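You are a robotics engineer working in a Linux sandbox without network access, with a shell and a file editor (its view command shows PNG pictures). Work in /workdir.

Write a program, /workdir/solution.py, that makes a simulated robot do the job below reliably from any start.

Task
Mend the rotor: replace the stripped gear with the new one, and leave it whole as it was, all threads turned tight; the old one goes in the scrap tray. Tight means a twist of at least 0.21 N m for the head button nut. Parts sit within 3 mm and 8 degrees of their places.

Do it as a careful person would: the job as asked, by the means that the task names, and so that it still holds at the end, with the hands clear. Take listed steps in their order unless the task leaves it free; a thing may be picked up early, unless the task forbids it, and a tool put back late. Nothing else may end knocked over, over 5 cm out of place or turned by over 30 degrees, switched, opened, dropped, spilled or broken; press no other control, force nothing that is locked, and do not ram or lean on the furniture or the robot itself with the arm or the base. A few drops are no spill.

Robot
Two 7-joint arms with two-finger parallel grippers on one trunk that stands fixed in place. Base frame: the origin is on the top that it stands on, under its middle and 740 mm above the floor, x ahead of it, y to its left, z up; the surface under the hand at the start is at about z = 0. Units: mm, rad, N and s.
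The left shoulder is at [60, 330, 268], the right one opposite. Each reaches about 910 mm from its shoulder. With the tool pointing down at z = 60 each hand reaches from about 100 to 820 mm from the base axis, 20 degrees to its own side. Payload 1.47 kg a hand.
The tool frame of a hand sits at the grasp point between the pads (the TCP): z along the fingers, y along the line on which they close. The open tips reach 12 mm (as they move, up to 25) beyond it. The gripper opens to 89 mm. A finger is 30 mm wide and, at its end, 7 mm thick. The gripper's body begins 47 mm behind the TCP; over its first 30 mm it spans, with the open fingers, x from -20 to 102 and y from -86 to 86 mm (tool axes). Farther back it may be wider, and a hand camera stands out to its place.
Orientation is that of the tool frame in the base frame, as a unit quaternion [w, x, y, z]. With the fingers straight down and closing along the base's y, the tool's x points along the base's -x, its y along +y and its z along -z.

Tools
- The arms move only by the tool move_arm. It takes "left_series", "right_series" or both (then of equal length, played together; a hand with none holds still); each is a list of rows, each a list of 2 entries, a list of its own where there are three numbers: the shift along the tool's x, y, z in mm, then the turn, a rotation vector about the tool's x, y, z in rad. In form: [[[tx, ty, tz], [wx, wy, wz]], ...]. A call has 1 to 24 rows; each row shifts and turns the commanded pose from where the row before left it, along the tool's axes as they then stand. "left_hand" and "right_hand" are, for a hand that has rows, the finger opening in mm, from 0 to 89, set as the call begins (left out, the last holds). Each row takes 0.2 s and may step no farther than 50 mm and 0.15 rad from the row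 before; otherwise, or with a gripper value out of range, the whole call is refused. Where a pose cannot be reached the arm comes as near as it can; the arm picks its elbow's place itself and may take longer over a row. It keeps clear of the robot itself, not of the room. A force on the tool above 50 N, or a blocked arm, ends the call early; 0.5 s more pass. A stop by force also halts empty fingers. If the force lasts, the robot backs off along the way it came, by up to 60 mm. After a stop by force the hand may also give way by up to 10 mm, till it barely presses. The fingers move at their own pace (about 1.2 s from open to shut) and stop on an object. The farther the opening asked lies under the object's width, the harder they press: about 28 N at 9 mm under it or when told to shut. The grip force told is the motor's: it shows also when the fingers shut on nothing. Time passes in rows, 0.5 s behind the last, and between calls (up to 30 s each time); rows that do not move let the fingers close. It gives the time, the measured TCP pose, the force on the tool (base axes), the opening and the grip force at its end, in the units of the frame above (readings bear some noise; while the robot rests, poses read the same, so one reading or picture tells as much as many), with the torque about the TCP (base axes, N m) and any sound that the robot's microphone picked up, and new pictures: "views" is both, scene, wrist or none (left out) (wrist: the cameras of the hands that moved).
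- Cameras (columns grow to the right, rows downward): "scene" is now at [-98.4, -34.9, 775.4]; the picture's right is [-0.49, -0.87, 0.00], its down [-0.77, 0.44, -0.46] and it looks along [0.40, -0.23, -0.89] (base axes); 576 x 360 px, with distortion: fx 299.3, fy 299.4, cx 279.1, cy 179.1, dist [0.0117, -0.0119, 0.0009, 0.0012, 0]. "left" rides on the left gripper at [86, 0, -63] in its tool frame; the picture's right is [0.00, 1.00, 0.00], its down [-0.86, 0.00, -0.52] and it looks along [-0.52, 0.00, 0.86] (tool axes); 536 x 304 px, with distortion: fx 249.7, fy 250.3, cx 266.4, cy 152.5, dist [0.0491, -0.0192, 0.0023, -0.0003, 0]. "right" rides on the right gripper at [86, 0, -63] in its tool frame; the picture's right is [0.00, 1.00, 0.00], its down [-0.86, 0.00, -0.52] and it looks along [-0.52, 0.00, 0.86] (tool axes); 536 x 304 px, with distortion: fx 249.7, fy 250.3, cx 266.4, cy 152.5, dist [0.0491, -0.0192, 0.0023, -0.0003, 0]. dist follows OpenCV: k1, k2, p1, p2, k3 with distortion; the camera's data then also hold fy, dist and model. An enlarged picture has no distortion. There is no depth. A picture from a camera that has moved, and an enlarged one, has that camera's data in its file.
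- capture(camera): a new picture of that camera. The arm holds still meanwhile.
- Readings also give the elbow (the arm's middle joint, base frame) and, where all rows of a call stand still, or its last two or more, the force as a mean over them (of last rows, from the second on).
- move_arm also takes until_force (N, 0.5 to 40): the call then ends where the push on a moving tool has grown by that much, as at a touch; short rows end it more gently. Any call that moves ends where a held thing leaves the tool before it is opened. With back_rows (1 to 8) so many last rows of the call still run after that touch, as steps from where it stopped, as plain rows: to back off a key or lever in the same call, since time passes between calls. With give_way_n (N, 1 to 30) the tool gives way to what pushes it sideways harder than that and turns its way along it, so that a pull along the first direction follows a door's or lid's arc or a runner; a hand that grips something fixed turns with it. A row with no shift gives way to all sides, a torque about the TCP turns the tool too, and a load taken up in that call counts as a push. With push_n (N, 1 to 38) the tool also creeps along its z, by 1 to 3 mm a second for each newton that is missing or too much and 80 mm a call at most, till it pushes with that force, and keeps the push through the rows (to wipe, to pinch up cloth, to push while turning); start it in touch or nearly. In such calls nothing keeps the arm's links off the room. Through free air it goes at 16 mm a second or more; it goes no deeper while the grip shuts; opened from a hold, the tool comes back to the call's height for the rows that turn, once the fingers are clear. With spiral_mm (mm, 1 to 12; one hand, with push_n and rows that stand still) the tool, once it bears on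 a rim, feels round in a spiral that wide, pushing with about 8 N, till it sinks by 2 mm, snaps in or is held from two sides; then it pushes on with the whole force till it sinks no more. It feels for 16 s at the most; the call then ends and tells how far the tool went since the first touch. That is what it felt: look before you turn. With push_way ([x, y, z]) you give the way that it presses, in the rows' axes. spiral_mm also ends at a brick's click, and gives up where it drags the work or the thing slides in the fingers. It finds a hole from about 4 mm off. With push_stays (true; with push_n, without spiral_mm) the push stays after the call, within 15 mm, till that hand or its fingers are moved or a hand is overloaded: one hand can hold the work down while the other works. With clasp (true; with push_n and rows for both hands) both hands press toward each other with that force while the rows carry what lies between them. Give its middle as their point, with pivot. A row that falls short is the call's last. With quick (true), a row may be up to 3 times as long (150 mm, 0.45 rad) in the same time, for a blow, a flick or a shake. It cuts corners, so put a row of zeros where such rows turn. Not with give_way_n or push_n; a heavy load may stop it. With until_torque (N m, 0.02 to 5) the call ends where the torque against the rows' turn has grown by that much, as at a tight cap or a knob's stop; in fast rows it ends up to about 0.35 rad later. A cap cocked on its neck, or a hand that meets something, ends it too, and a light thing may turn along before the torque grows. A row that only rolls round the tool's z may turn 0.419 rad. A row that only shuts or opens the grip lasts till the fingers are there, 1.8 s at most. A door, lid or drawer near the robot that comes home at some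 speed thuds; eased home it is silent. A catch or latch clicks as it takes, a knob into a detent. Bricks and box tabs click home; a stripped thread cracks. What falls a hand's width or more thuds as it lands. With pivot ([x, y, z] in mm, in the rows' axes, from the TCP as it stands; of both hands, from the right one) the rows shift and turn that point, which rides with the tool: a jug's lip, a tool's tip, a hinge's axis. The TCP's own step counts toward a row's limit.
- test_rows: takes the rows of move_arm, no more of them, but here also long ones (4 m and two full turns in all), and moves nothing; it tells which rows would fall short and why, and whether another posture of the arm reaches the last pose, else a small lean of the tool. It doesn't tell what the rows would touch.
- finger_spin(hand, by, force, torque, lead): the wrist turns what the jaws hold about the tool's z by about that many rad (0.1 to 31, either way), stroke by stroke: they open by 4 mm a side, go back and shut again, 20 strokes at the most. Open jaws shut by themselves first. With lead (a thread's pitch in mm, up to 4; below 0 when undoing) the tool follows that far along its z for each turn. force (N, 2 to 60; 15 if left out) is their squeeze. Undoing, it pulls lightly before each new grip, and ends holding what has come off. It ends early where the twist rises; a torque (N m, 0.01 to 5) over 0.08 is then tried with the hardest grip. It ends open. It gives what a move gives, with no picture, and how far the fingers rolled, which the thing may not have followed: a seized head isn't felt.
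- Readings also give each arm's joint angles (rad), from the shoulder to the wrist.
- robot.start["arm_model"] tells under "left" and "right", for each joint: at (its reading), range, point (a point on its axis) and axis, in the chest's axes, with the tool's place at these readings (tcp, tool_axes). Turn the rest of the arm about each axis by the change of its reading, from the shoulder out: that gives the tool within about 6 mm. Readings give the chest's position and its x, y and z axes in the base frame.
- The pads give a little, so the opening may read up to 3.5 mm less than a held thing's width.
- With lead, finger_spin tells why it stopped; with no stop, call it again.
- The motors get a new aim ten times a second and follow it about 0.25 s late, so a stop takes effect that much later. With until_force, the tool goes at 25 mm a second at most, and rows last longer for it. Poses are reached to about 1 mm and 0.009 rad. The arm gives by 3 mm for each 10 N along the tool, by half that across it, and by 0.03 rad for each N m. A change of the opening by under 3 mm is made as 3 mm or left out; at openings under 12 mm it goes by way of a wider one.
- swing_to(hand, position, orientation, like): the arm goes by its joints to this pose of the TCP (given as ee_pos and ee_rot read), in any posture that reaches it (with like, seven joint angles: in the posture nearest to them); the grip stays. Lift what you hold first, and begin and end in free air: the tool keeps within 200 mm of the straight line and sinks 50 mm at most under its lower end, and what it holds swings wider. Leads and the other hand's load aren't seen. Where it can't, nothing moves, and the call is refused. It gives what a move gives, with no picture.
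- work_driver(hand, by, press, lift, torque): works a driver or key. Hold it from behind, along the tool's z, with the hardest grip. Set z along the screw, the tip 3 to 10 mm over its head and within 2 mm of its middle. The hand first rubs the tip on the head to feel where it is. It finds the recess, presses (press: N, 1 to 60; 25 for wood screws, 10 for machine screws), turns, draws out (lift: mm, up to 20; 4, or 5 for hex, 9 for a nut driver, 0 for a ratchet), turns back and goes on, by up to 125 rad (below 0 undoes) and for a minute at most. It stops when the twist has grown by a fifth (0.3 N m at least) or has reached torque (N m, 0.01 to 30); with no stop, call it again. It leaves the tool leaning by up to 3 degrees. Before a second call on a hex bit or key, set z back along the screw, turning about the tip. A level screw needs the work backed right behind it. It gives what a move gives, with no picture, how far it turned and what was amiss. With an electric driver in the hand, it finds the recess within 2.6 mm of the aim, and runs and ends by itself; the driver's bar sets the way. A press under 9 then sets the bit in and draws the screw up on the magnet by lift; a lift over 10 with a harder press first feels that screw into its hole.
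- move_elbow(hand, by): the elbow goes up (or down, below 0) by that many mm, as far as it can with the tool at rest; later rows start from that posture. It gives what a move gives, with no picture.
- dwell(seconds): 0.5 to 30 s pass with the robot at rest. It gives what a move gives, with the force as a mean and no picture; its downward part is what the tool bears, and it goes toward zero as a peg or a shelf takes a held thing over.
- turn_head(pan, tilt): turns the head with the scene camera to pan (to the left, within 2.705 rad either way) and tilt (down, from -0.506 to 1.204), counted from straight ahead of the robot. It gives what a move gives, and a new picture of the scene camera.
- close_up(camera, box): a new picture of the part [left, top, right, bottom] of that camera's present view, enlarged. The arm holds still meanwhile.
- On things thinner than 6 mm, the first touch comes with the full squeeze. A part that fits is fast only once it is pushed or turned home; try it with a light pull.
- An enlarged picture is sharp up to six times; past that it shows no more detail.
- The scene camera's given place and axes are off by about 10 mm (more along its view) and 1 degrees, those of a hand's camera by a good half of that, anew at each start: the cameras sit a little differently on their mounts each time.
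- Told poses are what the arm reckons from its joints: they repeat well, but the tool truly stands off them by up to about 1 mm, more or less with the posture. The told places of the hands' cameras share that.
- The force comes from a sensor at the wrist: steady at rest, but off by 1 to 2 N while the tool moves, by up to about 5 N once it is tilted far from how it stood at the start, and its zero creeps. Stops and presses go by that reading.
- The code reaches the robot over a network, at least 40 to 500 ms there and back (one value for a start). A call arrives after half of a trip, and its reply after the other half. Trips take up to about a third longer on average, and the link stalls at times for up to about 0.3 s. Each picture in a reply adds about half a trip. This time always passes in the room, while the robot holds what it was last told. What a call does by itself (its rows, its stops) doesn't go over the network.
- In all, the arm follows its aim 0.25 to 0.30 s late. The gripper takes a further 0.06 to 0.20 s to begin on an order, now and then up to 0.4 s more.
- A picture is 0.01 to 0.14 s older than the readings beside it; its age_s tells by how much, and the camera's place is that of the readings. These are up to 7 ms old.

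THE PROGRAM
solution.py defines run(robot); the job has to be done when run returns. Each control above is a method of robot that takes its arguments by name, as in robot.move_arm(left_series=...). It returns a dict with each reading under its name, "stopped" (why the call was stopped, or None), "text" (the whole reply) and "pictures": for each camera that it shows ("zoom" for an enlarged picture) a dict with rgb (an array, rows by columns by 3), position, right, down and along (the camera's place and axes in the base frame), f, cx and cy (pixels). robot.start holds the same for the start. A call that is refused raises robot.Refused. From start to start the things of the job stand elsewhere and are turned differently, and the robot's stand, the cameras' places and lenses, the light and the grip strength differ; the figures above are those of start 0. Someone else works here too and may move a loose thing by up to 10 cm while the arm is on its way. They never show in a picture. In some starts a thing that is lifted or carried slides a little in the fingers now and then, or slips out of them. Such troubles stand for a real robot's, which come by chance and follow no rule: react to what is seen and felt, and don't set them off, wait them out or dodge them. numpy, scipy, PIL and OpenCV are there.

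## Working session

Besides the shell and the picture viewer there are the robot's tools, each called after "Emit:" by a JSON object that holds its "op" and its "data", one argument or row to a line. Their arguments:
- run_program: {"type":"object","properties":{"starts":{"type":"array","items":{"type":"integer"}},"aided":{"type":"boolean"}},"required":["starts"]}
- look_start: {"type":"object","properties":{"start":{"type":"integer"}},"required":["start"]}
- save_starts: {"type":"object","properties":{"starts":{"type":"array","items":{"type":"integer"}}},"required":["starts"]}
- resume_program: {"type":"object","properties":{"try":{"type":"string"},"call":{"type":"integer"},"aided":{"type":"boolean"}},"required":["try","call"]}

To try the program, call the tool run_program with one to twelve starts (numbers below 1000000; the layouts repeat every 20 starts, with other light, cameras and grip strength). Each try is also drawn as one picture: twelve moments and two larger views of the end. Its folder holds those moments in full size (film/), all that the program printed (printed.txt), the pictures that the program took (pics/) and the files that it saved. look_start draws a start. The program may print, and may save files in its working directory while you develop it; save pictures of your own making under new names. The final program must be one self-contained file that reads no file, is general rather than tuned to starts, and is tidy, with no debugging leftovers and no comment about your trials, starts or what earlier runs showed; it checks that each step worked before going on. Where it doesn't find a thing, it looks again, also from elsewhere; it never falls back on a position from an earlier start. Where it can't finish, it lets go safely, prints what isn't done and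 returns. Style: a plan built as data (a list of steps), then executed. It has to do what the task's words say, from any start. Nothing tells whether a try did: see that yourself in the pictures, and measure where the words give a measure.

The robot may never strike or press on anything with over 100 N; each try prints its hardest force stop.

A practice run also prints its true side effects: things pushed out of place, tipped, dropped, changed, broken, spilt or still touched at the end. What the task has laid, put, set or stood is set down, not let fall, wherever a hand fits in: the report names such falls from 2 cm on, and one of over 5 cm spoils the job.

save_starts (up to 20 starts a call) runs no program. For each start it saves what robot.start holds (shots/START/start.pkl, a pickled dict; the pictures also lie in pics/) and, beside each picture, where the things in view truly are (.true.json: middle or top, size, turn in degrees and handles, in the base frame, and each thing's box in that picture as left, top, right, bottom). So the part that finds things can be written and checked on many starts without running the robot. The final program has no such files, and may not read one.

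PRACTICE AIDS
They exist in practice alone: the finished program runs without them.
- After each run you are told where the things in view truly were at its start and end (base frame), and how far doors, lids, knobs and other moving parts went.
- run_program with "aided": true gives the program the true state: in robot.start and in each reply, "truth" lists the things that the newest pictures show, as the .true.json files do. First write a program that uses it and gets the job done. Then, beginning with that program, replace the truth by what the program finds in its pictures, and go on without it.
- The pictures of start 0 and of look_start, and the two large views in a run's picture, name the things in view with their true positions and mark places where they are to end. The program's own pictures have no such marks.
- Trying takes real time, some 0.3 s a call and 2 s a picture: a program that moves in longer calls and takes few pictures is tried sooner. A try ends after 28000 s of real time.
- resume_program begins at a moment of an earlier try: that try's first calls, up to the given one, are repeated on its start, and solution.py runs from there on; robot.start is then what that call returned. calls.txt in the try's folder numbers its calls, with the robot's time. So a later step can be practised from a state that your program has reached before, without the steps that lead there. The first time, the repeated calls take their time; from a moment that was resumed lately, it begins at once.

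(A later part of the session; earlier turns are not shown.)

```bash
cd /workdir && f() { grep -v "fit \|> spot\|< spot\|settled\|close_up\|pic \|support\|out of reach, appr" runs/054_start$1/log.txt | awk -v p="$2" '$0~p{f=1} f' | sed 's/^ *//; s/  */ /g; s/ q\[.*\] / /' | uniq | cut -c1-175 | head -$3; }; f 132 "> mount new gear" 34; echo ...; grep -A400 "> identify new gear" runs/054_start132/log.txt | grep "< identify\|< locate\|best_grasp\|> stand_up\|> set_aside\|RAISED\|~ " | sed 's/^ *//; s/  */ /g' | uniq | cut -c1-170 | head -14
```

```text
> mount new gear
> take_properly new gear
> get_hold new gear
> pick_up new gear
> locate new gear
#186 t385.8 move_ n1 d[0 0 0] w[0 0 0] {'hand': 'right','by': 200} p[351.7,-375.3,239.7] F[0.1,-0.3,0.5] Mz0.01 gap39.2/0.0 
#187 t388.4 move_ n9 d[ 7.7 -363.1 7.3] w[-0.05 -0. 0.27] p[177.8,-54.7,233.5] F[0.4,-0.6,0.4] Mz0.03 gap39.2/0.0 
#189 t390.2 move_ n1 d[0 0 0] w[0 0 0] {'hand': 'right','by': 200} p[178.7,-54.2,233.3] F[0.3,-0.4,0.3] Mz0.01 gap39.2/0.0 
#190 t393.4 move_ n13 d[ -4.2 -53.2 -0.8] w[ 0.35 -0. -1.77] p[119.7,-36.9,233.6] F[-0.1,-0.5,0.3] Mz0.01 gap39.2/0.1 
< locate [143.2 -68.8 6.8 2.6 8.4] err [1.2 0.2 9.8] -0.4
> best_grasp new gear
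#192 t393.4 test_rows cpu1.4
< best_grasp ([143.2 -68.8 6.8 -57.7 8.4],G27.3,[142.2 -65.7 46.2 30.2 154.7],41.3) 
#193 t396.2 move_ n1 d[0 0 0] w[0 0 0] {'hand': 'right','by': 200} p[119.7,-37.0,233.5] F[-0.2,-0.4,0.3] Mz-0.01 gap39.2/0.1 
#194 t400.1 move_ n16 d[-20.3 22.1 -4.5] w[ 0.11 -0.69 1.57] {'right_hand': 41.3} p[140.8,-62.7,240.0] F[-0.4,-0.1,0.0] Mz0.01 gap42.0/0.0 
#195 t401.5 move_ n4 d[ 62.6 -11.9 134.8] w[-0. 0. -0.] {'right_hand': 41.3} p[140.2,-62.9,90.0] F[0.0,-0.4,0.4] Mz-0.02 gap42.0/0.1 
> still_there new gear
< still_there True [143.2 -68.8 6.8 2.6 8.4] err [1.2 0.2 9.8] -0.4
> reach_down new gear [142.2 -65.7 46.2 30.2 154.7]
#197 t404.3 move_ n1 d[18.9 -0. 40.6] w[ 0. -0. 0.] {'until_force': 5} p[141.9,-66.3,45.9] F[-0.4,-0.1,0.0] Mz0.01 gap42.0/0.0 
< reach_down True 
> still_there new gear
< still_there False [143.2 -68.8 6.8 2.6 8.4] err [1.2 0.2 9.8] -0.4
RAISED Trouble('the new gear is no longer where it was')
> recover new gear
#199 t406.0 move_ n4 d[0. 0. 0.] w[0. 0. 0.] p[141.9,-66.2,46.0] F[-0.3,-0.1,0.2] Mz0.01 gap42.0/0.0 
#200 t408.6 move_ n10 d[ -81.4 15.5 -175.2] w[0. 0. 0.] p[141.7,-65.8,239.2] F[-0.2,-0.2,-0.1] Mz0.0 gap42.0/0.0 
> find_on_mast new gear
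#201 t411.5 move_ n11 d[157.6 115.4 -47.8] w[0.24 0.47 0.85] p[329.4,-155.2,265.0] F[-0.1,-0.9,0.2] Mz-0.01 gap42.0/0.0 
#203 t415.4 move_ n15 d[ -4.3 -54.8 -0.3] w[ 0.15 -0. -1.99] p[287.7,-104.6,264.9] F[0.1,-0.3,0.5] Mz0.01 gap42.0/0.1 
< find_on_mast False 
> identify new gear
#205 t417.4 move_ n1 d[0 0 0] w[0 0 0] {'hand': 'right','by': 200} p[287.4,-104.8,264.8] F[0.1,-0.3,0.3] Mz0.0 gap42.0/0.1 
#206 t419.8 move_ n9 d[ 35.5 -104.8 -38. ] w[-0.15 0.12 1.1 ] p[196.7,-33.6,305.4] F[0.3,-0.2,0.5] Mz0.01 gap42.0/0.1 
...
< identify new gear [143.1 -69.1 6.9 2.5 8.9] err [ 1.1 -0.1 9.9] -0.5 T9
> stand_up new gear
> set_aside new gear
< locate [143.4 -69.2 7.1 2.5 8.7] err [ 1.4 -0.2 10.1] -0.5
> best_grasp new gear
< best_grasp ([ 143.4 -69.2 7.1 -117.3 8.7],G27.3,[142.4 -71.5 46.6 -25.7 155.7],41.3) 
~ new gear [ 142. -70. 17. -117.] tilt 9
RAISED Trouble('there is no room for the new gear')
~ new gear [ 142. -70. 191. -117.] tilt 9
~ new gear [ 261. -186. 325. -89.] tilt 54
~ new gear [278. -20. 304. -90.] tilt 36
RAISED Trouble('there is no room for the new gear')
~ new gear [ 258. -130. 325. -89.] tilt 53
~ new gear [278. 40. 304. -90.] tilt 36
```

```bash
cd /workdir && for r in 130 129; do echo == $r; grep "< identify\|< locate\|< best_grasp\|> stand_up\|> set_down\|> leave\|RAISED\|still_there False" runs/054_start$r/log.txt | sed 's/^ *//; s/  */ /g' | uniq | cut -c1-150 | awk '/RAISED/{c++} c>=2' | head -22; done; echo == 126; grep -B22 -m1 "RAISED" runs/054_start126/log.txt | grep -v "pic \|close_up" | sed 's/^ *//; s/  */ /g; s/ q\[.*\] / /' | cut -c1-170 | tail -12
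```

```text
== 130
RAISED Trouble('stopped in row 2 (right hand): the held thing left the tool; the commanded pose is now the measured one')
< identify new gear [147.4 44.6 7.8 -46.7 9.6] err [ 1.4 -1.4 9.8] -0.7 T10
> stand_up new gear
< locate [146.1 45. 9. -47.3 0. ] err [ 0.1 -1. 11. ] -1.3
< best_grasp ([146.1 45. 9. -47.3 0. ],G27.3,[150.3 48.9 48.1 42.7 148. ],41.3) 
< still_there False [146.1 45. 9. -47.3 0. ] err [ 0.1 -1. 11. ] -1.3
RAISED Trouble('the new gear is no longer where it was')
< identify new gear [147.6 44.6 7.8 -46.6 9.7] err [ 1.6 -1.4 9.8] -0.6 T10
> stand_up new gear
< locate [146.1 44.9 9. -47.2 0. ] err [ 0.1 -1.1 11. ] -1.2
< best_grasp ([ 146.1 44.9 9. -107.2 0. ],G27.3,[151.6 43.2 48.1 -17.2 148. ],41.3) 
< still_there False [146.1 44.9 9. -47.2 0. ] err [ 0.1 -1.1 11. ] -1.2
RAISED Trouble('the new gear is no longer where it was')
< identify new gear [147.6 44.5 7.7 -46.6 9.6] err [ 1.6 -1.5 9.7] -0.6 T10
> stand_up new gear
< locate [146.2 44.8 9. -47.3 0. ] err [ 0.2 -1.2 11. ] -1.3
< best_grasp ([ 146.2 44.8 9. -107.3 0. ],G27.3x,[146.2 44.8 45.2 72.7 180. ],41.3) 
> set_down [204. -40. 9. -45. 0.]
< identify new gear [204.5 -39.5 9. -45.3 0. ] err [-0.5 -0.5 0. ] -0.3 T0
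< locate [204.3 -39.7 9. -45.2 0. ] err [-0.7 -0.7 0. ] -0.2
< best_grasp ([204.3 -39.7 9. -45.2 0. ],G27.3,[208.4 -35.6 48.1 44.8 148. ],41.3) 
< locate [293.2 -9.7 9. -13.5 0. ] err [-0.8 -0.7 0. ] -0.0
== 129
RAISED Trouble('stopped in row 6 (right hand): the held thing left the tool; the commanded pose is now the measured one')
< identify collar on its side [346.5 -81.5 9. 116. 0. ] true [346.0, -81.0, 19.0] -64.0 tilt 90 T90
> stand_up collar
< locate [346.5 -81.8 9. 115.5 0. ] true [346.0, -81.0, 19.0] -64.0 tilt 90
< best_grasp ([346.5 -81.8 9. 115.5 0. ],G21x,[346.5 -81.8 40.4 25.5 180. ],35.0) 
RAISED Trouble('the fingers did not get down to the collar on its side')
< identify collar on its side [346.6 -81.6 9. -64.1 0. ] true [346.0, -81.0, 19.0] -64.0 tilt 90 T90
> stand_up collar
< locate [346.4 -81.7 9. -64.6 0. ] true [346.0, -81.0, 19.0] -64.0 tilt 90
< best_grasp ([346.4 -81.7 9. -64.6 0. ],G13.5,[346.4 -81.7 44.2 115.4 180. ],21.5) 
> set_down [ 264. 152. 9. -120. 0.]
RAISED Trouble('stopped in row 9 (right hand): the held thing left the tool; the commanded pose is now the measured one')
< identify collar on its side [323.6 103.7 9. 116.2 0. ] true [323.0, 104.0, 19.0] 115.0 tilt 90 T90
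> stand_up collar
< locate [323.7 103.6 9. 114.6 0. ] true [323.0, 104.0, 19.0] 115.0 tilt 90
< best_grasp ([323.7 103.6 9. 114.6 0. ],G13.5x,[325.3 100.1 47.5 -65.4 152. ],27.5) 
> set_down [ 306. 68. 9. -120. 0.]
< locate [ 305.7 67.2 9. -119.6 0. ] true [305.0, 68.0, 19.0] -120.0 tilt 90
< best_grasp ([ 305.7 67.2 9. -119.6 0. ],G13.5,[305.7 67.2 44.2 60.4 180. ],27.5) 
> leave
< identify collar [178.9 48. 9. -2. 0. ] err [-0.1 0. 0. ] -0.0 T180
< locate [178.9 47.9 9. -4.6 0. ] err [-0.1 -0.1 0. ] -0.0
== 126
~ bridge [180.5 -83. 44. -90. ] tilt 3
DRIFT bridge [-0.2 0.6 6.7] tilt 3 yaw -0
#137 t306.7 move_ n1 d[ 0.1 0. -0.3] w[-0. -0. -0.] p[180.3,-47.6,78.8] F[0.3,0.5,-1.1] Mz0.01 gap30.0/27.6 
DRIFT bridge [-0.3 1.4 6.9] tilt 3 yaw -0
< carry_to held bridge [180.1 -82.7 50.9 -89.8 0.3] err [-1.4 0.3 6.9] 0.2
> check_hold
fit 6s/1p agree 0.67 d[0.1 0.3 3.2] w[ 0. -2. -0.] -> [180.5 -82.7 54.1 -89.8 1.8]
< check_hold True held bridge [180.1 -82.7 50.9 -89.8 0.3] err [-1.4 0.3 6.9] 0.2
#139 t309.7 move_ n10 d[ 0.2 -0. 72.9] w[ 0. 0. -0.] {'until_force': 2.5} p[180.3,-47.6,42.8] F[0.0,0.7,-1.4] Mz0.0 gap30.0/27.7 STOP stopped in row 2 (right hand): the f
~ bridge [180.5 -83. 9. -90. ] tilt 3
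DRIFT bridge [-0.3 0.4 5.9] tilt 3 yaw -0
RAISED Trouble('the bridge touched down too early')
```

```bash
cd /workdir && wc -l src/* && cat src/f2_hands.py
```

```text
   95 src/a_geom.py
  128 src/b_shapes.py
  204 src/c_vision.py
  187 src/d_search.py
  213 src/e_arm.py
  259 src/f1_bench.py
  383 src/f2_hands.py
  247 src/f3_job.py
 1716 total
# ---------------------------------------------------------------- handling

@dataclass
class Grasp:
    """A way to hold a part: its width there and the tool's pose in the part's frame, with angles in degrees.

    tips is the height of the finger tips over the part's foot. Only a proper grasp serves to mount the
    part or to tip it over; the others are for getting it out of a tight spot.
    """

    width: float
    tips: float
    heading: float = 0.0
    dip: float = 0.0
    lean: float = 0.0
    along: float = 0.0
    proper: bool = True

    @cached_property
    def tools(self):
        heading, dip, lean = np.radians((self.heading, self.dip, self.lean))
        tool = (frame((self.along, 0, self.tips), (lean, 0, 0)) @ pointing_down(heading, dip)
                @ frame((-9 * bool(dip), 0, -tip_reach(self.width))))
        return [tool, upright(0, 0, 0, np.pi) @ tool]


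# The first grasp of each part is the usual one. Low parts are taken aslant, so that the mast passes
# beside the gripper's body.
HUB_ENDS = [Grasp(width, 3, along=side * along, proper=False) for width, along in ((18, 33), (15.4, 63))
            for side in (-1, 1)]
GRASPS = {
    "nut": [Grasp(32, 4.5)],
    "hub": [Grasp(24, 3), Grasp(24, 3, along=10), Grasp(24, 3, along=-10), Grasp(24, 13.5), *HUB_ENDS],
    "driver": [Grasp(31, 2.5), Grasp(24, 2.5, 65, proper=False)],
    "swashplate": [Grasp(44, 6.5, -90), *[Grasp(15.4, 18.7, heading, proper=False) for heading in range(0, 180, 30)]],
    "bridge": [Grasp(30, 1.8, along=-35), Grasp(30, 1.8, along=-50),
               *[Grasp(30, 1.8, along=along, proper=False) for along in (28, 45)]],
    "collar": [Grasp(21, 4.8, -90, dip=32), Grasp(21, 3, proper=False)],
    "old gear": [Grasp(27.3, 13, -90, dip=32), Grasp(27.3, 11, proper=False)],
    "new gear": [Grasp(27.3, 13, -90, dip=32), Grasp(27.3, 11, proper=False)],
    "nut on its side": [Grasp(16, 11), Grasp(32, 11, 90, proper=False)],
    "nut on its back": [Grasp(32, 4.8, dip=32), Grasp(32, 4.5, proper=False)],
    "hub on its side": [Grasp(20, 12), *HUB_ENDS],
    "hub on its back": [*[Grasp(18, 6, lean=15, along=along) for along in (33, -33)], Grasp(24, 3, proper=False),
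                        *HUB_ENDS],
    "driver on its side": [Grasp(14, 11)],
    "driver on its back": [Grasp(31, 4.8, dip=32), Grasp(31, 2.5, proper=False), Grasp(24, 2.5, -65, proper=False)],
    "swashplate on its side": [Grasp(22, 16)],
    "swashplate on its back": [Grasp(44, 12, dip=32), Grasp(44, 12, proper=False)],
    "bridge on its side": [Grasp(9, 16, along=30), Grasp(9, 16, along=-30)],
    "bridge on its back": [Grasp(17, 15, 90, dip=32), Grasp(17, 20, 90, proper=False)],
    "collar on its side": [Grasp(13.5, 10), Grasp(21, 6, 90, proper=False)],
}
for grasps in GRASPS.values():  # close by its shoulder, the hand only gets down aslant
    grasps += [replace(grasp, tips=grasp.tips + 2, dip=28, proper=False) for grasp in grasps if not grasp.dip]

# The turns, in degrees about a lying part's own axes, that tip it on toward standing upright.
TIPS = {lie: [(-50, 0, 0)] if lie.endswith("side") else [(0, 90, 0), (0, -90, 0)] for lie in sum(LIES.values(), [])}
TIPS["hub on its back"] = [(70, 0, 0), (-70, 0, 0)]
TIPS["bridge on its back"], TIPS["bridge on its side"] = [(-67, 0, 0)], [(-35, 0, 0)]
WIDE, NARROW, LOOSE = 14.0, 8.0, 4.0  # how much the open fingers have to spare
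CARRYING = 28.0  # the length of a row with a part in the fingers
LOW = 52.0  # the height at which a carried part clears all the loose ones
ROUND = ("nut", "collar", "old gear", "new gear", "nut on its back", "swashplate on its back")


def tilt_for(lie, tool):
    """Of the turns that tip a lying part on, the one that leaves the tool steepest."""
    return min((frame(turn=np.radians(turn)) for turn in TIPS[lie]), key=lambda tilt: (tilt @ tool)[2, 2])


class Handler(Bench):
    """Takes parts up and puts them down."""

    def __init__(self, robot):
        super().__init__(robot)
        self.grasp = None
        self.failed = []  # tool poses that were tried since the last grasp or release that went well

    def room(self, *without, more=()):
        return Room(placed(self.things(*without)) + list(more), self.board, self.clutter)

    def usual_tool(self, name):
        """The tool's pose in a part's frame, from the side that serves and is easier on the wrist at the mast."""
        grasp = GRASPS[name][0]
        return min(grasp.tools, key=lambda tool: (not self.serves(name, grasp, tool),
                                                  abs(self.arm.wrist(self.seat(name) @ tool))))

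    def serves(self, name, grasp, tool):
        """Whether a part so held can be tipped over, if it lies, or else be mounted."""
        if name in TIPS:
            return grasp.proper and (tilt_for(name, tool) @ tool)[2, 2] < 0
        return grasp.proper and self.arm.strain(self.seat(name) @ tool) < 1

    def ranked_grasps(self, name):
        """Ways to take a loose part, best first: its pose turned within its symmetry, grasp, tool pose, opening."""
        room = self.room(name, *["tray"] * (name == "old gear"))
        turns = np.arange(0, 6.2, PERIODS[name] or np.pi / 12) if name in ROUND else [0]
        floor = carry(self.loose[name], corners(SHAPES[name]))[:, 2].min()
        options = []
        for (rank, grasp), turn in product(enumerate(GRASPS[name]), turns):
            pose = turned(self.loose[name], turn)
            for tool, spare in product(grasp.tools, (WIDE, NARROW)):
                hand = carry(pose @ tool, hand_points(grasp.width + spare))
                lift = max(floor + 1.3 - hand[:, 2].min(), 0)
                goal = raised(pose @ tool, lift)
                cost = (0.3 * rank + 0.6 * (spare == NARROW) + 0.5 * lift + 2 * (not self.serves(name, grasp, tool))
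                        + 0.4 * self.arm.strain(goal) + 0.3 * abs(self.arm.wrist(goal))
                        + 0.5 * abs(self.arm.wrist(self.seat(name) @ tool))
                        + 15 * sum(alike(goal, other) for other in self.failed))
                if lift < 6:
                    merit = min(room.around(hand + lift * UP), 7) - cost
                    options.append((merit, pose, grasp, goal, grasp.width + spare))
        return [option[1:] for option in sorted(options, key=lambda option: -option[0])]

    def reaches(self, goal):
        return self.arm.manages(self.arm.above(self.arm.aim), self.arm.above(goal), raised(goal, 45), goal)

    def best_grasp(self, name):
        for pose, grasp, goal, opening in self.ranked_grasps(name)[:16]:
            if self.reaches(goal):
                return pose, grasp, goal, opening
        raise Trouble(f"the {name} is out of reach")

    def free_spot(self, name):
        """A pose on the board where the held part and the hand have room, now and when it is fetched."""
        more = []
        if "new gear" in self.loose:
            more = [(block("plain", (62, 108), (-24, 24), (-95, -47)), self.ranked_grasps("new gear")[0][2])]
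        room, margin, tool = self.room(more=more), board_margin(self.board), inverse(self.hold)
        uses = [(tool, self.grasp)]
        if not (name in TIPS and self.serves(name, self.grasp, tool)):
            uses.append((self.usual_tool(name), GRASPS[name][0]))
        hand = np.concatenate([carry(pose, hand_points(grasp.width + WIDE)) for pose, grasp in uses])
        hand[:, 2] = hand[:, 2].clip(2)
        spots = GRID[::3, ::3][margin[::3, ::3] > 20]
        spots = np.c_[spots, np.full(len(spots), BOARD_TOP)]
        own, other = (np.linalg.norm(spots[:, :2] - self.arm.shoulder * (1, side), axis=1) for side in (1, -1))
        usable = (room.around(spots[:, None] + 2 * UP) > 14) & (np.minimum(own, other) > ELBOW_ROOM)
        spots, crowding = spots[usable], 0.05 * (290 - own[usable]).clip(0)
        foot, forearm, options = foot_points(name), carry(tool, [(0, 0, -250)]) - 50 * UP, []
        for heading in np.pi + np.radians(np.arange(-90, 181, 15)):
            way = upright(0, 0, 0, heading - heading_of(tool))
            feet = spots[:, None] + carry(way, foot)
            space = np.min([room.around(feet), margin[cells(feet)].min(1) + 6,
                            room.around(spots[:, None] + carry(way, hand))], axis=0)
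            if name in TIPS:  # the hand then lies nearly flat, with the forearm low behind it
                space = np.minimum(space, room.around(spots[:, None] + carry(way, forearm)) - 120)
            stretch = np.linalg.norm((spots + carry(way @ tool, (0, 0, -250)))[:, :2] - self.arm.shoulder, axis=1)
            merit = (np.minimum(space, 26 if name in TIPS else 18) + 0.01 * spots @ (1, 0.6, 0) - crowding
                     - 0.06 * (np.abs(stretch - 425) - 165).clip(0))
            for index in np.argsort(-merit)[:60]:
                pose = frame(spots[index]) @ way
                wrist = max(abs(self.arm.wrist(pose @ use)) for use, _ in uses)
                strain = max(self.arm.strain(raised(pose @ use, 55)) for use, _ in uses)
                if space[index] > 5 and wrist < 1.8 and strain < 1:
                    options.append((merit[index] - 0.2 * wrist - 6 * (wrist > 1.4), pose))
        tried = [goal @ self.hold for goal in self.failed]
        for _, pose in sorted(options, key=lambda option: -option[0]):
            if len(tried) < 20 and all(distance(pose, other) > 40 or abs(yaw_between(pose, other)) > 0.4
                                       for other in tried):
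                if self.reaches(pose @ tool):
                    self.failed.append(pose @ tool)
                    return pose
                tried.append(pose)
        raise Trouble(f"there is no room for the {name}")

    def check_grip(self):
        if not self.arm.squeezing:
            raise Trouble(f"the {self.held} has slipped from the fingers")

    def check_hold(self):
        """See whether the part has slid or turned in the fingers, and allow for it; false if it is not made out."""
        self.check_grip()
        name, believed = self.held, self.carried()
        picture = self.eye.take_shape(SHAPES[name], believed, 8)
        picture.load = []
        slack = (1, 1, 5, 0, 0.1 * (name == "bridge"), 0.1 * (name == "new gear"))
        pose, agree = fit(SHAPES[name], believed, [picture], slack, reach=8)
        if name == "swashplate" and self.grasp.proper:
            pose = pin_turned(pose, [picture], 0.6)
        if pose is None or agree < 0.4:
            return False
        change = inverse(believed) @ pose
        slide, (_, pitch, turn) = change[2, 3], turn_of(change)
        if slide < -2:
            self.hold = self.hold @ frame((0, 0, slide), (0, pitch, 0))
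        if abs(turn) > 0.02:
            self.hold = turned(self.hold, turn)
        return True

    def carry_to(self, goal):
        """Carry the held part to a tool pose as low as it can pass, so that it would not fall far."""
        self.arm.lift_elbow()
        room, lifts = self.room(), np.arange(0, 160, 8)
        points = np.concatenate([carry(self.hold, foot_points(self.held)), hand_points(self.arm.gap)])
        path = self.arm.line(self.arm.aim, at_height(goal, self.arm.aim[2, 3]), 20)
        path = [raised(tool, LOW - carry(tool, points)[:, 2].min()) for tool in path]
        path[1:-1] = map(self.arm.within_reach, path[1:-1])
        tight = [room.around(carry(tool, points) + (lifts[:, None, None] - 8) * UP) < 20 for tool in path]
        heights = maximum_filter1d([(lifts[blocked] + 8).max(initial=0) for blocked in tight], 3)
        heights = np.minimum(np.maximum.accumulate(heights), np.maximum.accumulate(heights[::-1])[::-1])
        path = [raised(tool, height) for tool, height in zip(path, heights)]
        self.arm.move(goal, CARRYING, [path[0], *map(self.arm.within_reach, path[1:-1]), path[-1]])

    def close_on(self, name, grasp, fixed=False):
        (self.arm.grip_fixed if fixed else self.arm.grip)(max(grasp.width - 11, 1))
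        if not self.arm.squeezing or abs(self.arm.gap - grasp.width + 0.5) > 3:
            raise Trouble(f"the fingers did not find the {name}")
        self.grasp = grasp

    def let_go(self):
        self.arm.grip(self.grasp.width + WIDE - 2)
        self.held, self.failed = None, []

    def reach_down(self, name, goal, enough=2.5):
        """Bring the open fingers round a part; false if a touch stopped them short, but by less than enough."""
        touched = self.arm.feel(goal, 5)
        short = distance(self.arm.pose, goal)
        if short > (enough if touched else 4):
            raise Trouble(f"the fingers did not get down to the {name}")
        if touched:
            self.arm.go(raised(self.arm.aim, 1.5))
        return not touched or short < 2.5

    def over_mast(self, name, tool, gap=None):
        """Go above a part's seat, with the rotor seen to be in its place."""
        if self.held:
            self.carry_to(at_height(self.seat(name) @ tool, CRUISE))
        else:
            self.arm.travel(at_height(self.seat(name) @ tool, CRUISE), gap)
        if not self.rotor_in_place():
            self.find_rotor()
            self.arm.travel(at_height(self.seat(name) @ tool, CRUISE), gap)

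    def take_off(self, name):
        grasp, tool = GRASPS[name][0], self.usual_tool(name)
        self.over_mast(name, at_height(self.stack[name], 0) @ tool, gap=grasp.width + WIDE)
        self.reach_down(name, self.stand @ self.stack[name] @ tool)
        self.close_on(name, grasp, fixed=True)
        self.held, self.hold = name, inverse(self.arm.pose) @ self.stand @ self.stack.pop(name)
        self.draw_off()

    def draw_off(self):
        """Lift the held part off the mast, easing it where it binds."""
        clear = self.arm.pose[2, 3] + self.stand[2, 3] + MAST_TOP + 10 - self.carried()[2, 3]
        for _ in range(8):
            bound = self.arm.pose[2, 3] < clear - 2 and self.arm.feel(at_height(self.arm.aim, clear), 9)
            if not bound:
                return
            self.arm.play([STILL] * 4, give_way_n=1)
            self.check_grip()
        raise Trouble(f"the {self.held} binds on the mast")

    def pick_up(self, name):
        self.locate(name)
        pose, grasp, goal, opening = self.best_grasp(name)
        self.failed.append(goal)
        across = goal[:3, 1]
        self.arm.travel(frame(45 * (UP - across[2] * across)) @ goal, opening)
        if not self.still_there(name):
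            raise Trouble(f"the {name} is no longer where it was")
        if not self.reach_down(name, goal, enough=7):
            grasp = replace(grasp, proper=False)
        if not self.still_there(name):
            raise Trouble(f"the {name} is no longer where it was")
        self.close_on(name, grasp)
        self.failed.clear()
        off = inverse(self.arm.pose) @ goal
        self.held, self.hold = name, frame(off[:3, 3] * (1, 0, 1), turn_of(off) * (0, 1, 0)) @ inverse(goal) @ pose
        del self.loose[name]
        self.arm.move(raised(self.arm.aim, 20), step=10)
        self.check_grip()

    def get_hold(self, name):
        if name in self.stack:
            self.take_off(name)
        elif name in self.loose:
            self.pick_up(name)

    def set_down(self, pose):
        """Lower the held part until it stands at the pose, and let go of it."""
        name = self.held
        self.carry_to(raised(pose @ inverse(self.hold), LOW - BOARD_TOP))
        doubt = 5 if self.check_hold() else 25
        goal = pose @ inverse(self.hold)
        touched = self.arm.land(goal, 30, 2.5)
        self.check_grip()
        if not touched:
            raise Trouble(f"there is nothing under the {name}")
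        if self.arm.pose[2, 3] > goal[2, 3] + doubt:  # something is in the way, or the part hangs lower than it seems
            self.hold = inverse(self.arm.pose) @ at_height(self.carried(), pose[2, 3])
            raise Trouble(f"the {name} touched down too early")
        self.loose[name] = upright(*self.carried()[:2, 3], pose[2, 3], yaw_of(self.carried()))
        self.let_go()
        self.arm.move(raised(self.arm.aim, 40), step=20)
        if not self.still_there(name):
            self.locate(name)

    def set_aside(self, name):
        self.get_hold(name)
        self.set_down(self.free_spot(name))

    def take_properly(self, name):
        """Take a part in a grasp that serves for what is to come, putting it down in between where need be."""
        for _ in range(4):
            if self.held:
                self.set_down(self.free_spot(name))
            self.get_hold(name)
            if self.serves(name, self.grasp, inverse(self.hold)):
                return
        raise Trouble(f"there is no good grasp on the {name}")

    def tilt_hold(self):
        """Reckon the held part's foot to lie where it will be once the part is tipped past its balance."""
        name, tool = self.held, inverse(self.hold)
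        tilt = centred(SHAPES[name], tilt_for(name, tool))
        lowest = carry(tilt @ tool, hand_points(self.grasp.width))[:, 2].min()
        self.hold = self.hold @ inverse(raised(tilt, max(-lowest, 0)))

    def leave(self):
        """Lower the held part onto a free spot and draw the fingers back, leaving it to settle by itself."""
        goal = self.free_spot(self.held) @ inverse(self.hold)
        self.carry_to(raised(goal, LOW - BOARD_TOP))
        self.arm.feel(raised(goal, -5), 3)
        self.arm.grip(self.grasp.width + LOOSE)
        self.loose[self.held], self.held, self.failed = self.carried(), None, []
        self.arm.move(self.arm.aim @ frame((0, 0, -30)), step=4)

    def stand_up(self, name):
        """Bring a part that has fallen to stand upright on the board, tipping it over where need be."""
        if name in self.loose and (lean_of(self.loose[name]) > 0.1 or self.loose[name][2, 3] < BOARD_TOP - 2):
            self.set_aside(name)
            self.identify(name)
        for _ in range(6):
            lie = next((lie for lie in LIES.get(name, []) if lie in self.loose), None)
            if lie is None:
                break
            self.take_properly(lie)
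            self.tilt_hold()
            self.leave()
            along_fingers = self.arm.pose[:3, 2]
            self.identify(name)
            pose = self.loose.get("nut on its side")  # looks much the same from both ends
            if lie == "nut on its back" and pose is not None and pose[:3, 1] @ along_fingers > 0:
                self.loose["nut on its side"] = turned(pose, np.pi)
        if name not in self.loose or lean_of(self.loose[name]) > 0.2:
            raise Trouble(f"the {name} does not come to stand upright")

    def above_seat(self):
        return self.carried()[2, 3] - self.seat(self.held)[2, 3]

    def slide_on(self, name, rest=0.0):
        """Thread the held part onto the mast until it bears, rest above its seat."""
        self.over_mast(name, inverse(self.hold))
        self.check_hold()
        self.arm.move(raised(self.seat(name), MAST_TOP + 10 - SEATS[name]) @ inverse(self.hold))
        wiggle = {"bridge": 0.02, "swashplate": 0.045, "hub": 0.045}.get(name, 0.0)
        for turn in (0, 0, 1, -1, 2, -2):
            if self.above_seat() < MAST_TOP - SEATS[name] + 5:
                line = turned(self.seat(name), turn * wiggle) @ inverse(self.hold)
                self.arm.feel(at_height(line, self.arm.pose[2, 3] + 4), 8)
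            if self.sink(name, rest):
                return
        raise Trouble(f"the {name} does not go down to its seat")

    def sink(self, name, rest):
        """Lower the held part on the mast, feeling round wherever it catches; true if it got all the way."""
        for _ in range(6):
            before = self.above_seat()
            touched = self.arm.land(raised(self.arm.aim, rest - before), rest + 5, 4)
            self.check_grip()
            if not touched:
                raise Trouble(f"the {name} missed the mast")
            if self.above_seat() > rest + 2.2:
                at_tip = SEATS[name] + self.above_seat() > MAST_TOP - 16
                self.arm.press([STILL] * 4, 4, spiral_mm=4 if at_tip else 2)
                self.check_grip()
            if self.above_seat() < rest + 2.2 or self.above_seat() > before - 1:
                break
        return self.above_seat() < rest + (4 if name == "nut" else 7)
```

```bash
cd /workdir && cat src/f1_bench.py
```

```text
# ---------------------------------------------------------------- what is where

# Points of the table to look at from high up, each with the elevation of the view.
LOOKOUTS = [(215, -130, 1.4), (130, 40, 1.1), (300, 120, 1.4), (300, -420, 1.4), (130, -300, 1.1), (320, -130, 1.2)]
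STACK = ["old gear", "collar", "bridge", "swashplate", "driver", "hub", "nut"]


def levels_round(pose):
    """The levels at which to look for a loose part that is roughly at the pose."""
    return np.arange(1, 50, 8) + max(pose[2, 3] - 25, 0)


class Bench:
    """Where the things are, and the looks that find this out."""

    def __init__(self, robot):
        self.arm = Arm(robot, "right")
        self.eye = Eye(self.arm, self.load)
        self.stand = self.board = self.clutter = None
        self.stack = {name: frame(SEATS[name] * UP) for name in STACK}  # poses in the stand's frame
        self.loose = {}
        self.missing = {}  # where the parts that are being looked for were last known to be
        self.shifts = cycle((0, 60, -60))  # so that a search is not repeated from the very same places
        self.held = self.hold = None  # the part in the fingers and its pose in the tool frame

    def seat(self, name):
        return raised(self.stand, SEATS.get(name, 0))

    def carried(self):
        return self.arm.pose @ self.hold

    def rotor(self):
        return SHAPES["stand"] + [solid.moved(pose) for solid, pose in placed(self.stack)]

    def things(self, *without):
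        things = {"stand": self.stand, **{name: self.stand @ pose for name, pose in self.stack.items()}, **self.loose}
        return {name: pose for name, pose in things.items() if name not in without}

    def load(self):
        return placed({self.held: self.carried()} if self.held else {})

    def in_view(self, *without):
        return placed(self.things(*without))

    def lookout(self, x, y, elevation):
        return self.eye.viewpoint(np.array([x, y, BOARD_TOP]), np.pi, 480, elevation)

    def look_from(self, viewpoint):
        """Go to a viewpoint, or as near to it as the arm gets while it keeps clear of the leaflet."""
        if self.board is not None:
            x, _, z = carry(viewpoint, hand_points(self.arm.gap)).T
            depth = max((leaflet_height(self.board, x) - z).max() + 15, 0)
            viewpoint = frame((-0.37 * depth, 0, 0.17 * depth)) @ viewpoint
        with suppress(OutOfReach):
            if self.arm.wound_up():
                self.arm.rise()
                self.arm.unwind(self.lookout(*LOOKOUTS[0]))
            self.arm.travel(viewpoint)

    def overviews(self, near=()):
        """Pictures of the table from one place after another: first of the surroundings of some poses, then of all."""
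        for pose, turn in product(near, (-0.7, 0.7)):
            x, y = pose[:2, 3]
            self.look_at(np.array([x, y, BOARD_TOP]), turn, 400, 1.22)
            yield [self.eye.take([(x + dx, y + dy, BOARD_TOP) for dx in (-140, 140) for dy in (-140, 140)])]
        for x, y, elevation in np.add(LOOKOUTS, (0, next(self.shifts), 0)):
            self.look_from(self.lookout(x, y, elevation))
            yield [self.eye.take([(x + dx, y + side * dy, BOARD_TOP) for dx in (-130, 230) for dy in (-80, 420)])
                   for side in (-1, 1)]

    def look_at(self, point, turn, span, elevation):
        self.look_from(self.eye.viewpoint(point, self.arm.easy_heading(point) + turn, span, elevation))

    def rotor_views(self, stand, angles):
        """A picture of the whole rotor for each pair of a turn round it and an elevation."""
        pictures = []
        for turn, elevation in angles:
            self.look_at(stand[:3, 3] + 90 * UP, turn, 265, elevation)
            pictures.append(self.eye.take_shape(self.rotor() + SHAPES["stand"], stand, 8))
        return pictures

    def find_rotor(self, calibrate=False):
        """Find the stand's pose, and give the overview in which it was found."""
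        marker = next(name for name in ("hub", "bridge", "stand") if name in [*self.stack, "stand"])
        lift, solids, fine = SEATS.get(marker, 0), self.rotor(), (2, 2, 0.7, 0, 0, 0.03)
        for overview in self.overviews():
            if calibrate:
                self.eye.lens.balance(np.hstack([picture.rgb for picture in overview]))
            places = likely_places(SHAPES[marker], PERIODS[marker], [BOARD_TOP + lift], overview, [])
            places = [(score, turned(raised(pose, -lift), turn)) for score, pose in places for turn in (0, np.pi)]
            rough = best_of(solids, places, overview, [])
            if rough is None:
                continue
            rough = at_height(rough, BOARD_TOP)
            views = self.rotor_views(rough, ((-1.5, 1.03), (-0.5, 0.7), (0.2, 1.3), (1.5, 1.03)))
            rough, _ = fit(solids, rough, views, (10, 10, 0.7, 0, 0, 0.2), reach=14, calibrate=calibrate)
            fits = [fit(solids, turned(at_height(rough, BOARD_TOP), turn), views, fine, reach=3) for turn in (0, np.pi)]
            pose, agree = max(fits, key=lambda found: found[1])
            if agree > 0.45:
                pose, _ = fit(solids, at_height(pose, BOARD_TOP), views + overview, fine, reach=3, calibrate=calibrate)
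                self.stand = pose
                return overview
        raise Trouble("the rotor is nowhere to be seen")

    def rotor_in_place(self):
        """Check from where the hand is that the rotor has not been moved."""
        solids = self.rotor()
        picture = self.eye.take_shape(solids, self.stand, 8)
        pose, agree = fit(solids, self.stand, [picture], (3, 3, 0.5, 0, 0, 0.03), self.in_view("stand", *self.stack))
        return agree > 0.35 and distance(pose, self.stand) < 5

    def spot(self, name, pictures, levels=(BOARD_TOP,), near=None):
        """A thing's rough pose in the pictures, turned as like the remembered one as it can be; or None."""
        places = likely_places(SHAPES[name], PERIODS[name], levels, pictures, self.in_view(name), near)
        if name.endswith("side"):
            places += [(score, turned(pose, k * np.pi / 4)) for score, pose in places[:1] for k in range(1, 8)]
        known = self.loose.get(name, self.missing.get(name))
        if near and known is not None and lean_of(known) > 0.1:
            places.append((0.5, known))
        pose = best_of(SHAPES[name], places, pictures, self.in_view(name, "tray") if near else [], may_lean=True)
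        return pose if pose is None or known is None else turned_like(pose, known, PERIODS[name])

    def search_for(self, name):
        for pictures in self.overviews([self.loose[name]] if name in self.loose else []):
            pose = self.spot(name, pictures)
            if pose is not None:
                self.loose[name] = pose
                return
        raise Trouble(f"the {name} is nowhere to be seen")

    def look_round(self):
        """Note which loose things have been moved."""
        unseen = set(self.loose)
        for pictures in self.overviews():
            for name in sorted(unseen):
                pose = self.spot(name, pictures)
                if pose is not None:
                    unseen.remove(name)
                    if distance(pose, self.loose[name]) > 8:
                        self.loose[name] = pose
            if not unseen:
                return

    def floor_under(self, pose):
        """The height of what a thing at this place would stand on."""
        if "tray" in self.loose and np.abs(carry(inverse(self.loose["tray"]), pose[:3, 3]))[:2].max() < 66:
            return self.loose["tray"][2, 3] + TRAY_FLOOR
        over = carry(inverse(self.stand), pose[:3, 3] + 6 * UP)
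        drop = min(solid.depth(over, -UP[None])[0] for solid in self.rotor())
        if 0 < drop < 12:
            return pose[2, 3] + 6 - drop
        return BOARD_TOP * (board_margin(self.board)[cells(pose[:3, 3])] > 0)

    def settled(self, name, pose, pictures):
        """The exact pose of a thing that may lie flat or lean; None if it does not fit."""
        solids, others, turn = SHAPES[name], self.in_view(name, "tray"), 0.1 * (PERIODS[name] > 0)
        pose, agree = fit_leaning(solids, pose, pictures, others)
        floor = BOARD_TOP if name == "tray" else self.floor_under(pose)
        flat = upright(*pose[:2, 3], floor, yaw_of(pose))
        flat, flat_agree = fit(solids, flat, pictures, (2, 2, 0.7, 0, 0, turn), others, reach=4)
        if flat_agree > min(agree - 0.2, 0.5):
            pose, agree = at_height(flat, floor), flat_agree
        if agree < 0.42:
            return None
        return pin_turned(pose, pictures) if name == "swashplate" else pose

    def close_views(self, name, pose, turns, elevation=1.22):
        pictures = []
        for turn in turns:
            self.look_at(pose[:3, 3], turn, 325, elevation)
            pictures.append(self.eye.take_shape(SHAPES[name], pose, 30))
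        return pictures

    def make_out(self, lies, rough, pictures):
        """Which of its ways to lie a part shows in close pictures, and its pose; None if none fits."""
        found = []
        for lie in lies:
            guess = self.spot(lie, pictures, levels_round(rough), (rough[:3, 3], 50))
            for turn in () if guess is None else (0, np.pi) if lie.endswith("side") else (0,):
                pose = self.settled(lie, turned(guess, turn), pictures)
                if pose is not None:
                    found.append((support(SHAPES[lie], pose, pictures, self.in_view("tray")), lie, pose))
        return max(found, key=lambda entry: entry[0])[1:] if found else None

    def sightings(self, lies, last):
        """Rough poses of what may be a part: first on the table, then on top of the rotor."""
        for overview in self.overviews(last):
            yield from (self.spot(lie, overview) for lie in lies)
        views = self.rotor_views(self.stand, ((-1.3, 1.2), (0, 1.2), (1.3, 1.2)))
        yield from (self.spot(lie, views, np.arange(24, MAST_TOP, 8), (self.stand[:3, 3], 90)) for lie in lies)

    def identify(self, name):
        """Look for a part that may have fallen, and note it under the name of the way it lies."""
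        lies = [name, *LIES.get(name, [])]
        last = {lie: self.loose.pop(lie) for lie in lies if lie in self.loose}
        self.missing.update(last)
        for rough in (pose for pose in self.sightings(lies, last.values()) if pose is not None):
            found = self.make_out(lies, rough, self.close_views(name, rough, (-1.5, 0, 1.5), 1.05))
            if found:
                self.loose.update([found])
                return
        raise Trouble(f"the {name} is nowhere to be seen")

    def locate(self, name):
        """Bring a loose thing's pose up to date, looking at it from two sides."""
        for turns in ((-0.9, 0.9), (-0.9, 0.9), (-1.6, 0.1), (-0.1, 1.6)):
            known = self.loose[name]
            pictures = self.close_views(name, known, turns)
            pose = self.spot(name, pictures, levels_round(known), (known[:3, 3], 70))
            if pose is None:
                self.search_for(name)
                continue
            exact = self.settled(name, pose, pictures) if distance(pose, known) < 25 else None
            self.loose[name] = pose if exact is None else exact
            if exact is not None:
                return
        raise Trouble(f"the {name} cannot be made out")

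    def still_there(self, name):
        picture = self.eye.take_shape(SHAPES[name], self.loose[name], 8)
        pose, agree = fit(SHAPES[name], self.loose[name], [picture], (3, 3, 1, 0, 0, 0.05), self.in_view(name, "tray"))
        return agree > 0.3 and distance(pose, self.loose[name]) < 5

    def find_on_mast(self, name):
        """Look for a part on the mast and note how it sits; true if it is there."""
        self.stack.pop(name, None)
        pictures = self.rotor_views(self.stand, ((-1.0, 1.1), (1.0, 1.1)))
        levels = self.stand[2, 3] + np.arange(SEATS[name], MAST_TOP + 6, 4)
        solids, others = SHAPES[name], self.in_view(name)
        places = likely_places(solids, PERIODS[name], levels, pictures, others, (self.stand[:3, 3], 6))
        guesses = [turned_like(pose, self.stand, PERIODS[name]) for _, pose in places] + [self.seat(name)]
        guesses = [upright(*self.stand[:2, 3], guess[2, 3], yaw_of(guess)) for guess in guesses]
        slack = (0.7, 0.7, 3, 0, 0, 0.1 * (PERIODS[name] > 0))
        fits = [fit(solids, guess, pictures, slack, others) for guess in guesses]
        pose, agree = max(fits, key=lambda found: found[1])
        if agree < 0.24:
            return False
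        rise = pose[2, 3] - self.seat(name)[2, 3]
        pose = at_height(pose, self.seat(name)[2, 3] + rise * (rise > (0 if name == "nut" else 3)))
        if name == "swashplate":
            pose = next(found for found in (pin_turned(pose, pictures, 0.6), pose) if found is not None)
        self.loose.pop(name, None)
        self.stack[name] = upright(0, 0, pose[2, 3] - self.stand[2, 3], yaw_between(self.stand, pose))
        return True

    def on_its_seat(self, name, pose):
        period = 2 * np.pi if name == "swashplate" else PERIODS[name]
        return abs(pose[2, 3] - self.seat(name)[2, 3]) < 4 and abs(yaw_between(pose, self.stand, period)) < 0.12

    def sits_right(self, name):
        """Check from where the hand is that a part is on its seat."""
        pictures = [self.eye.take_shape(SHAPES[name], self.seat(name), 10)]
        slack = (0.4, 0.4, 3, 0, 0, 0.1 * (PERIODS[name] > 0))
        pose, agree = fit(SHAPES[name], self.seat(name), pictures, slack, self.in_view(name))
        if name == "swashplate":
            pose = pin_turned(pose, pictures, 0.6)
        return pose is not None and agree > 0.3 and self.on_its_seat(name, pose)
```

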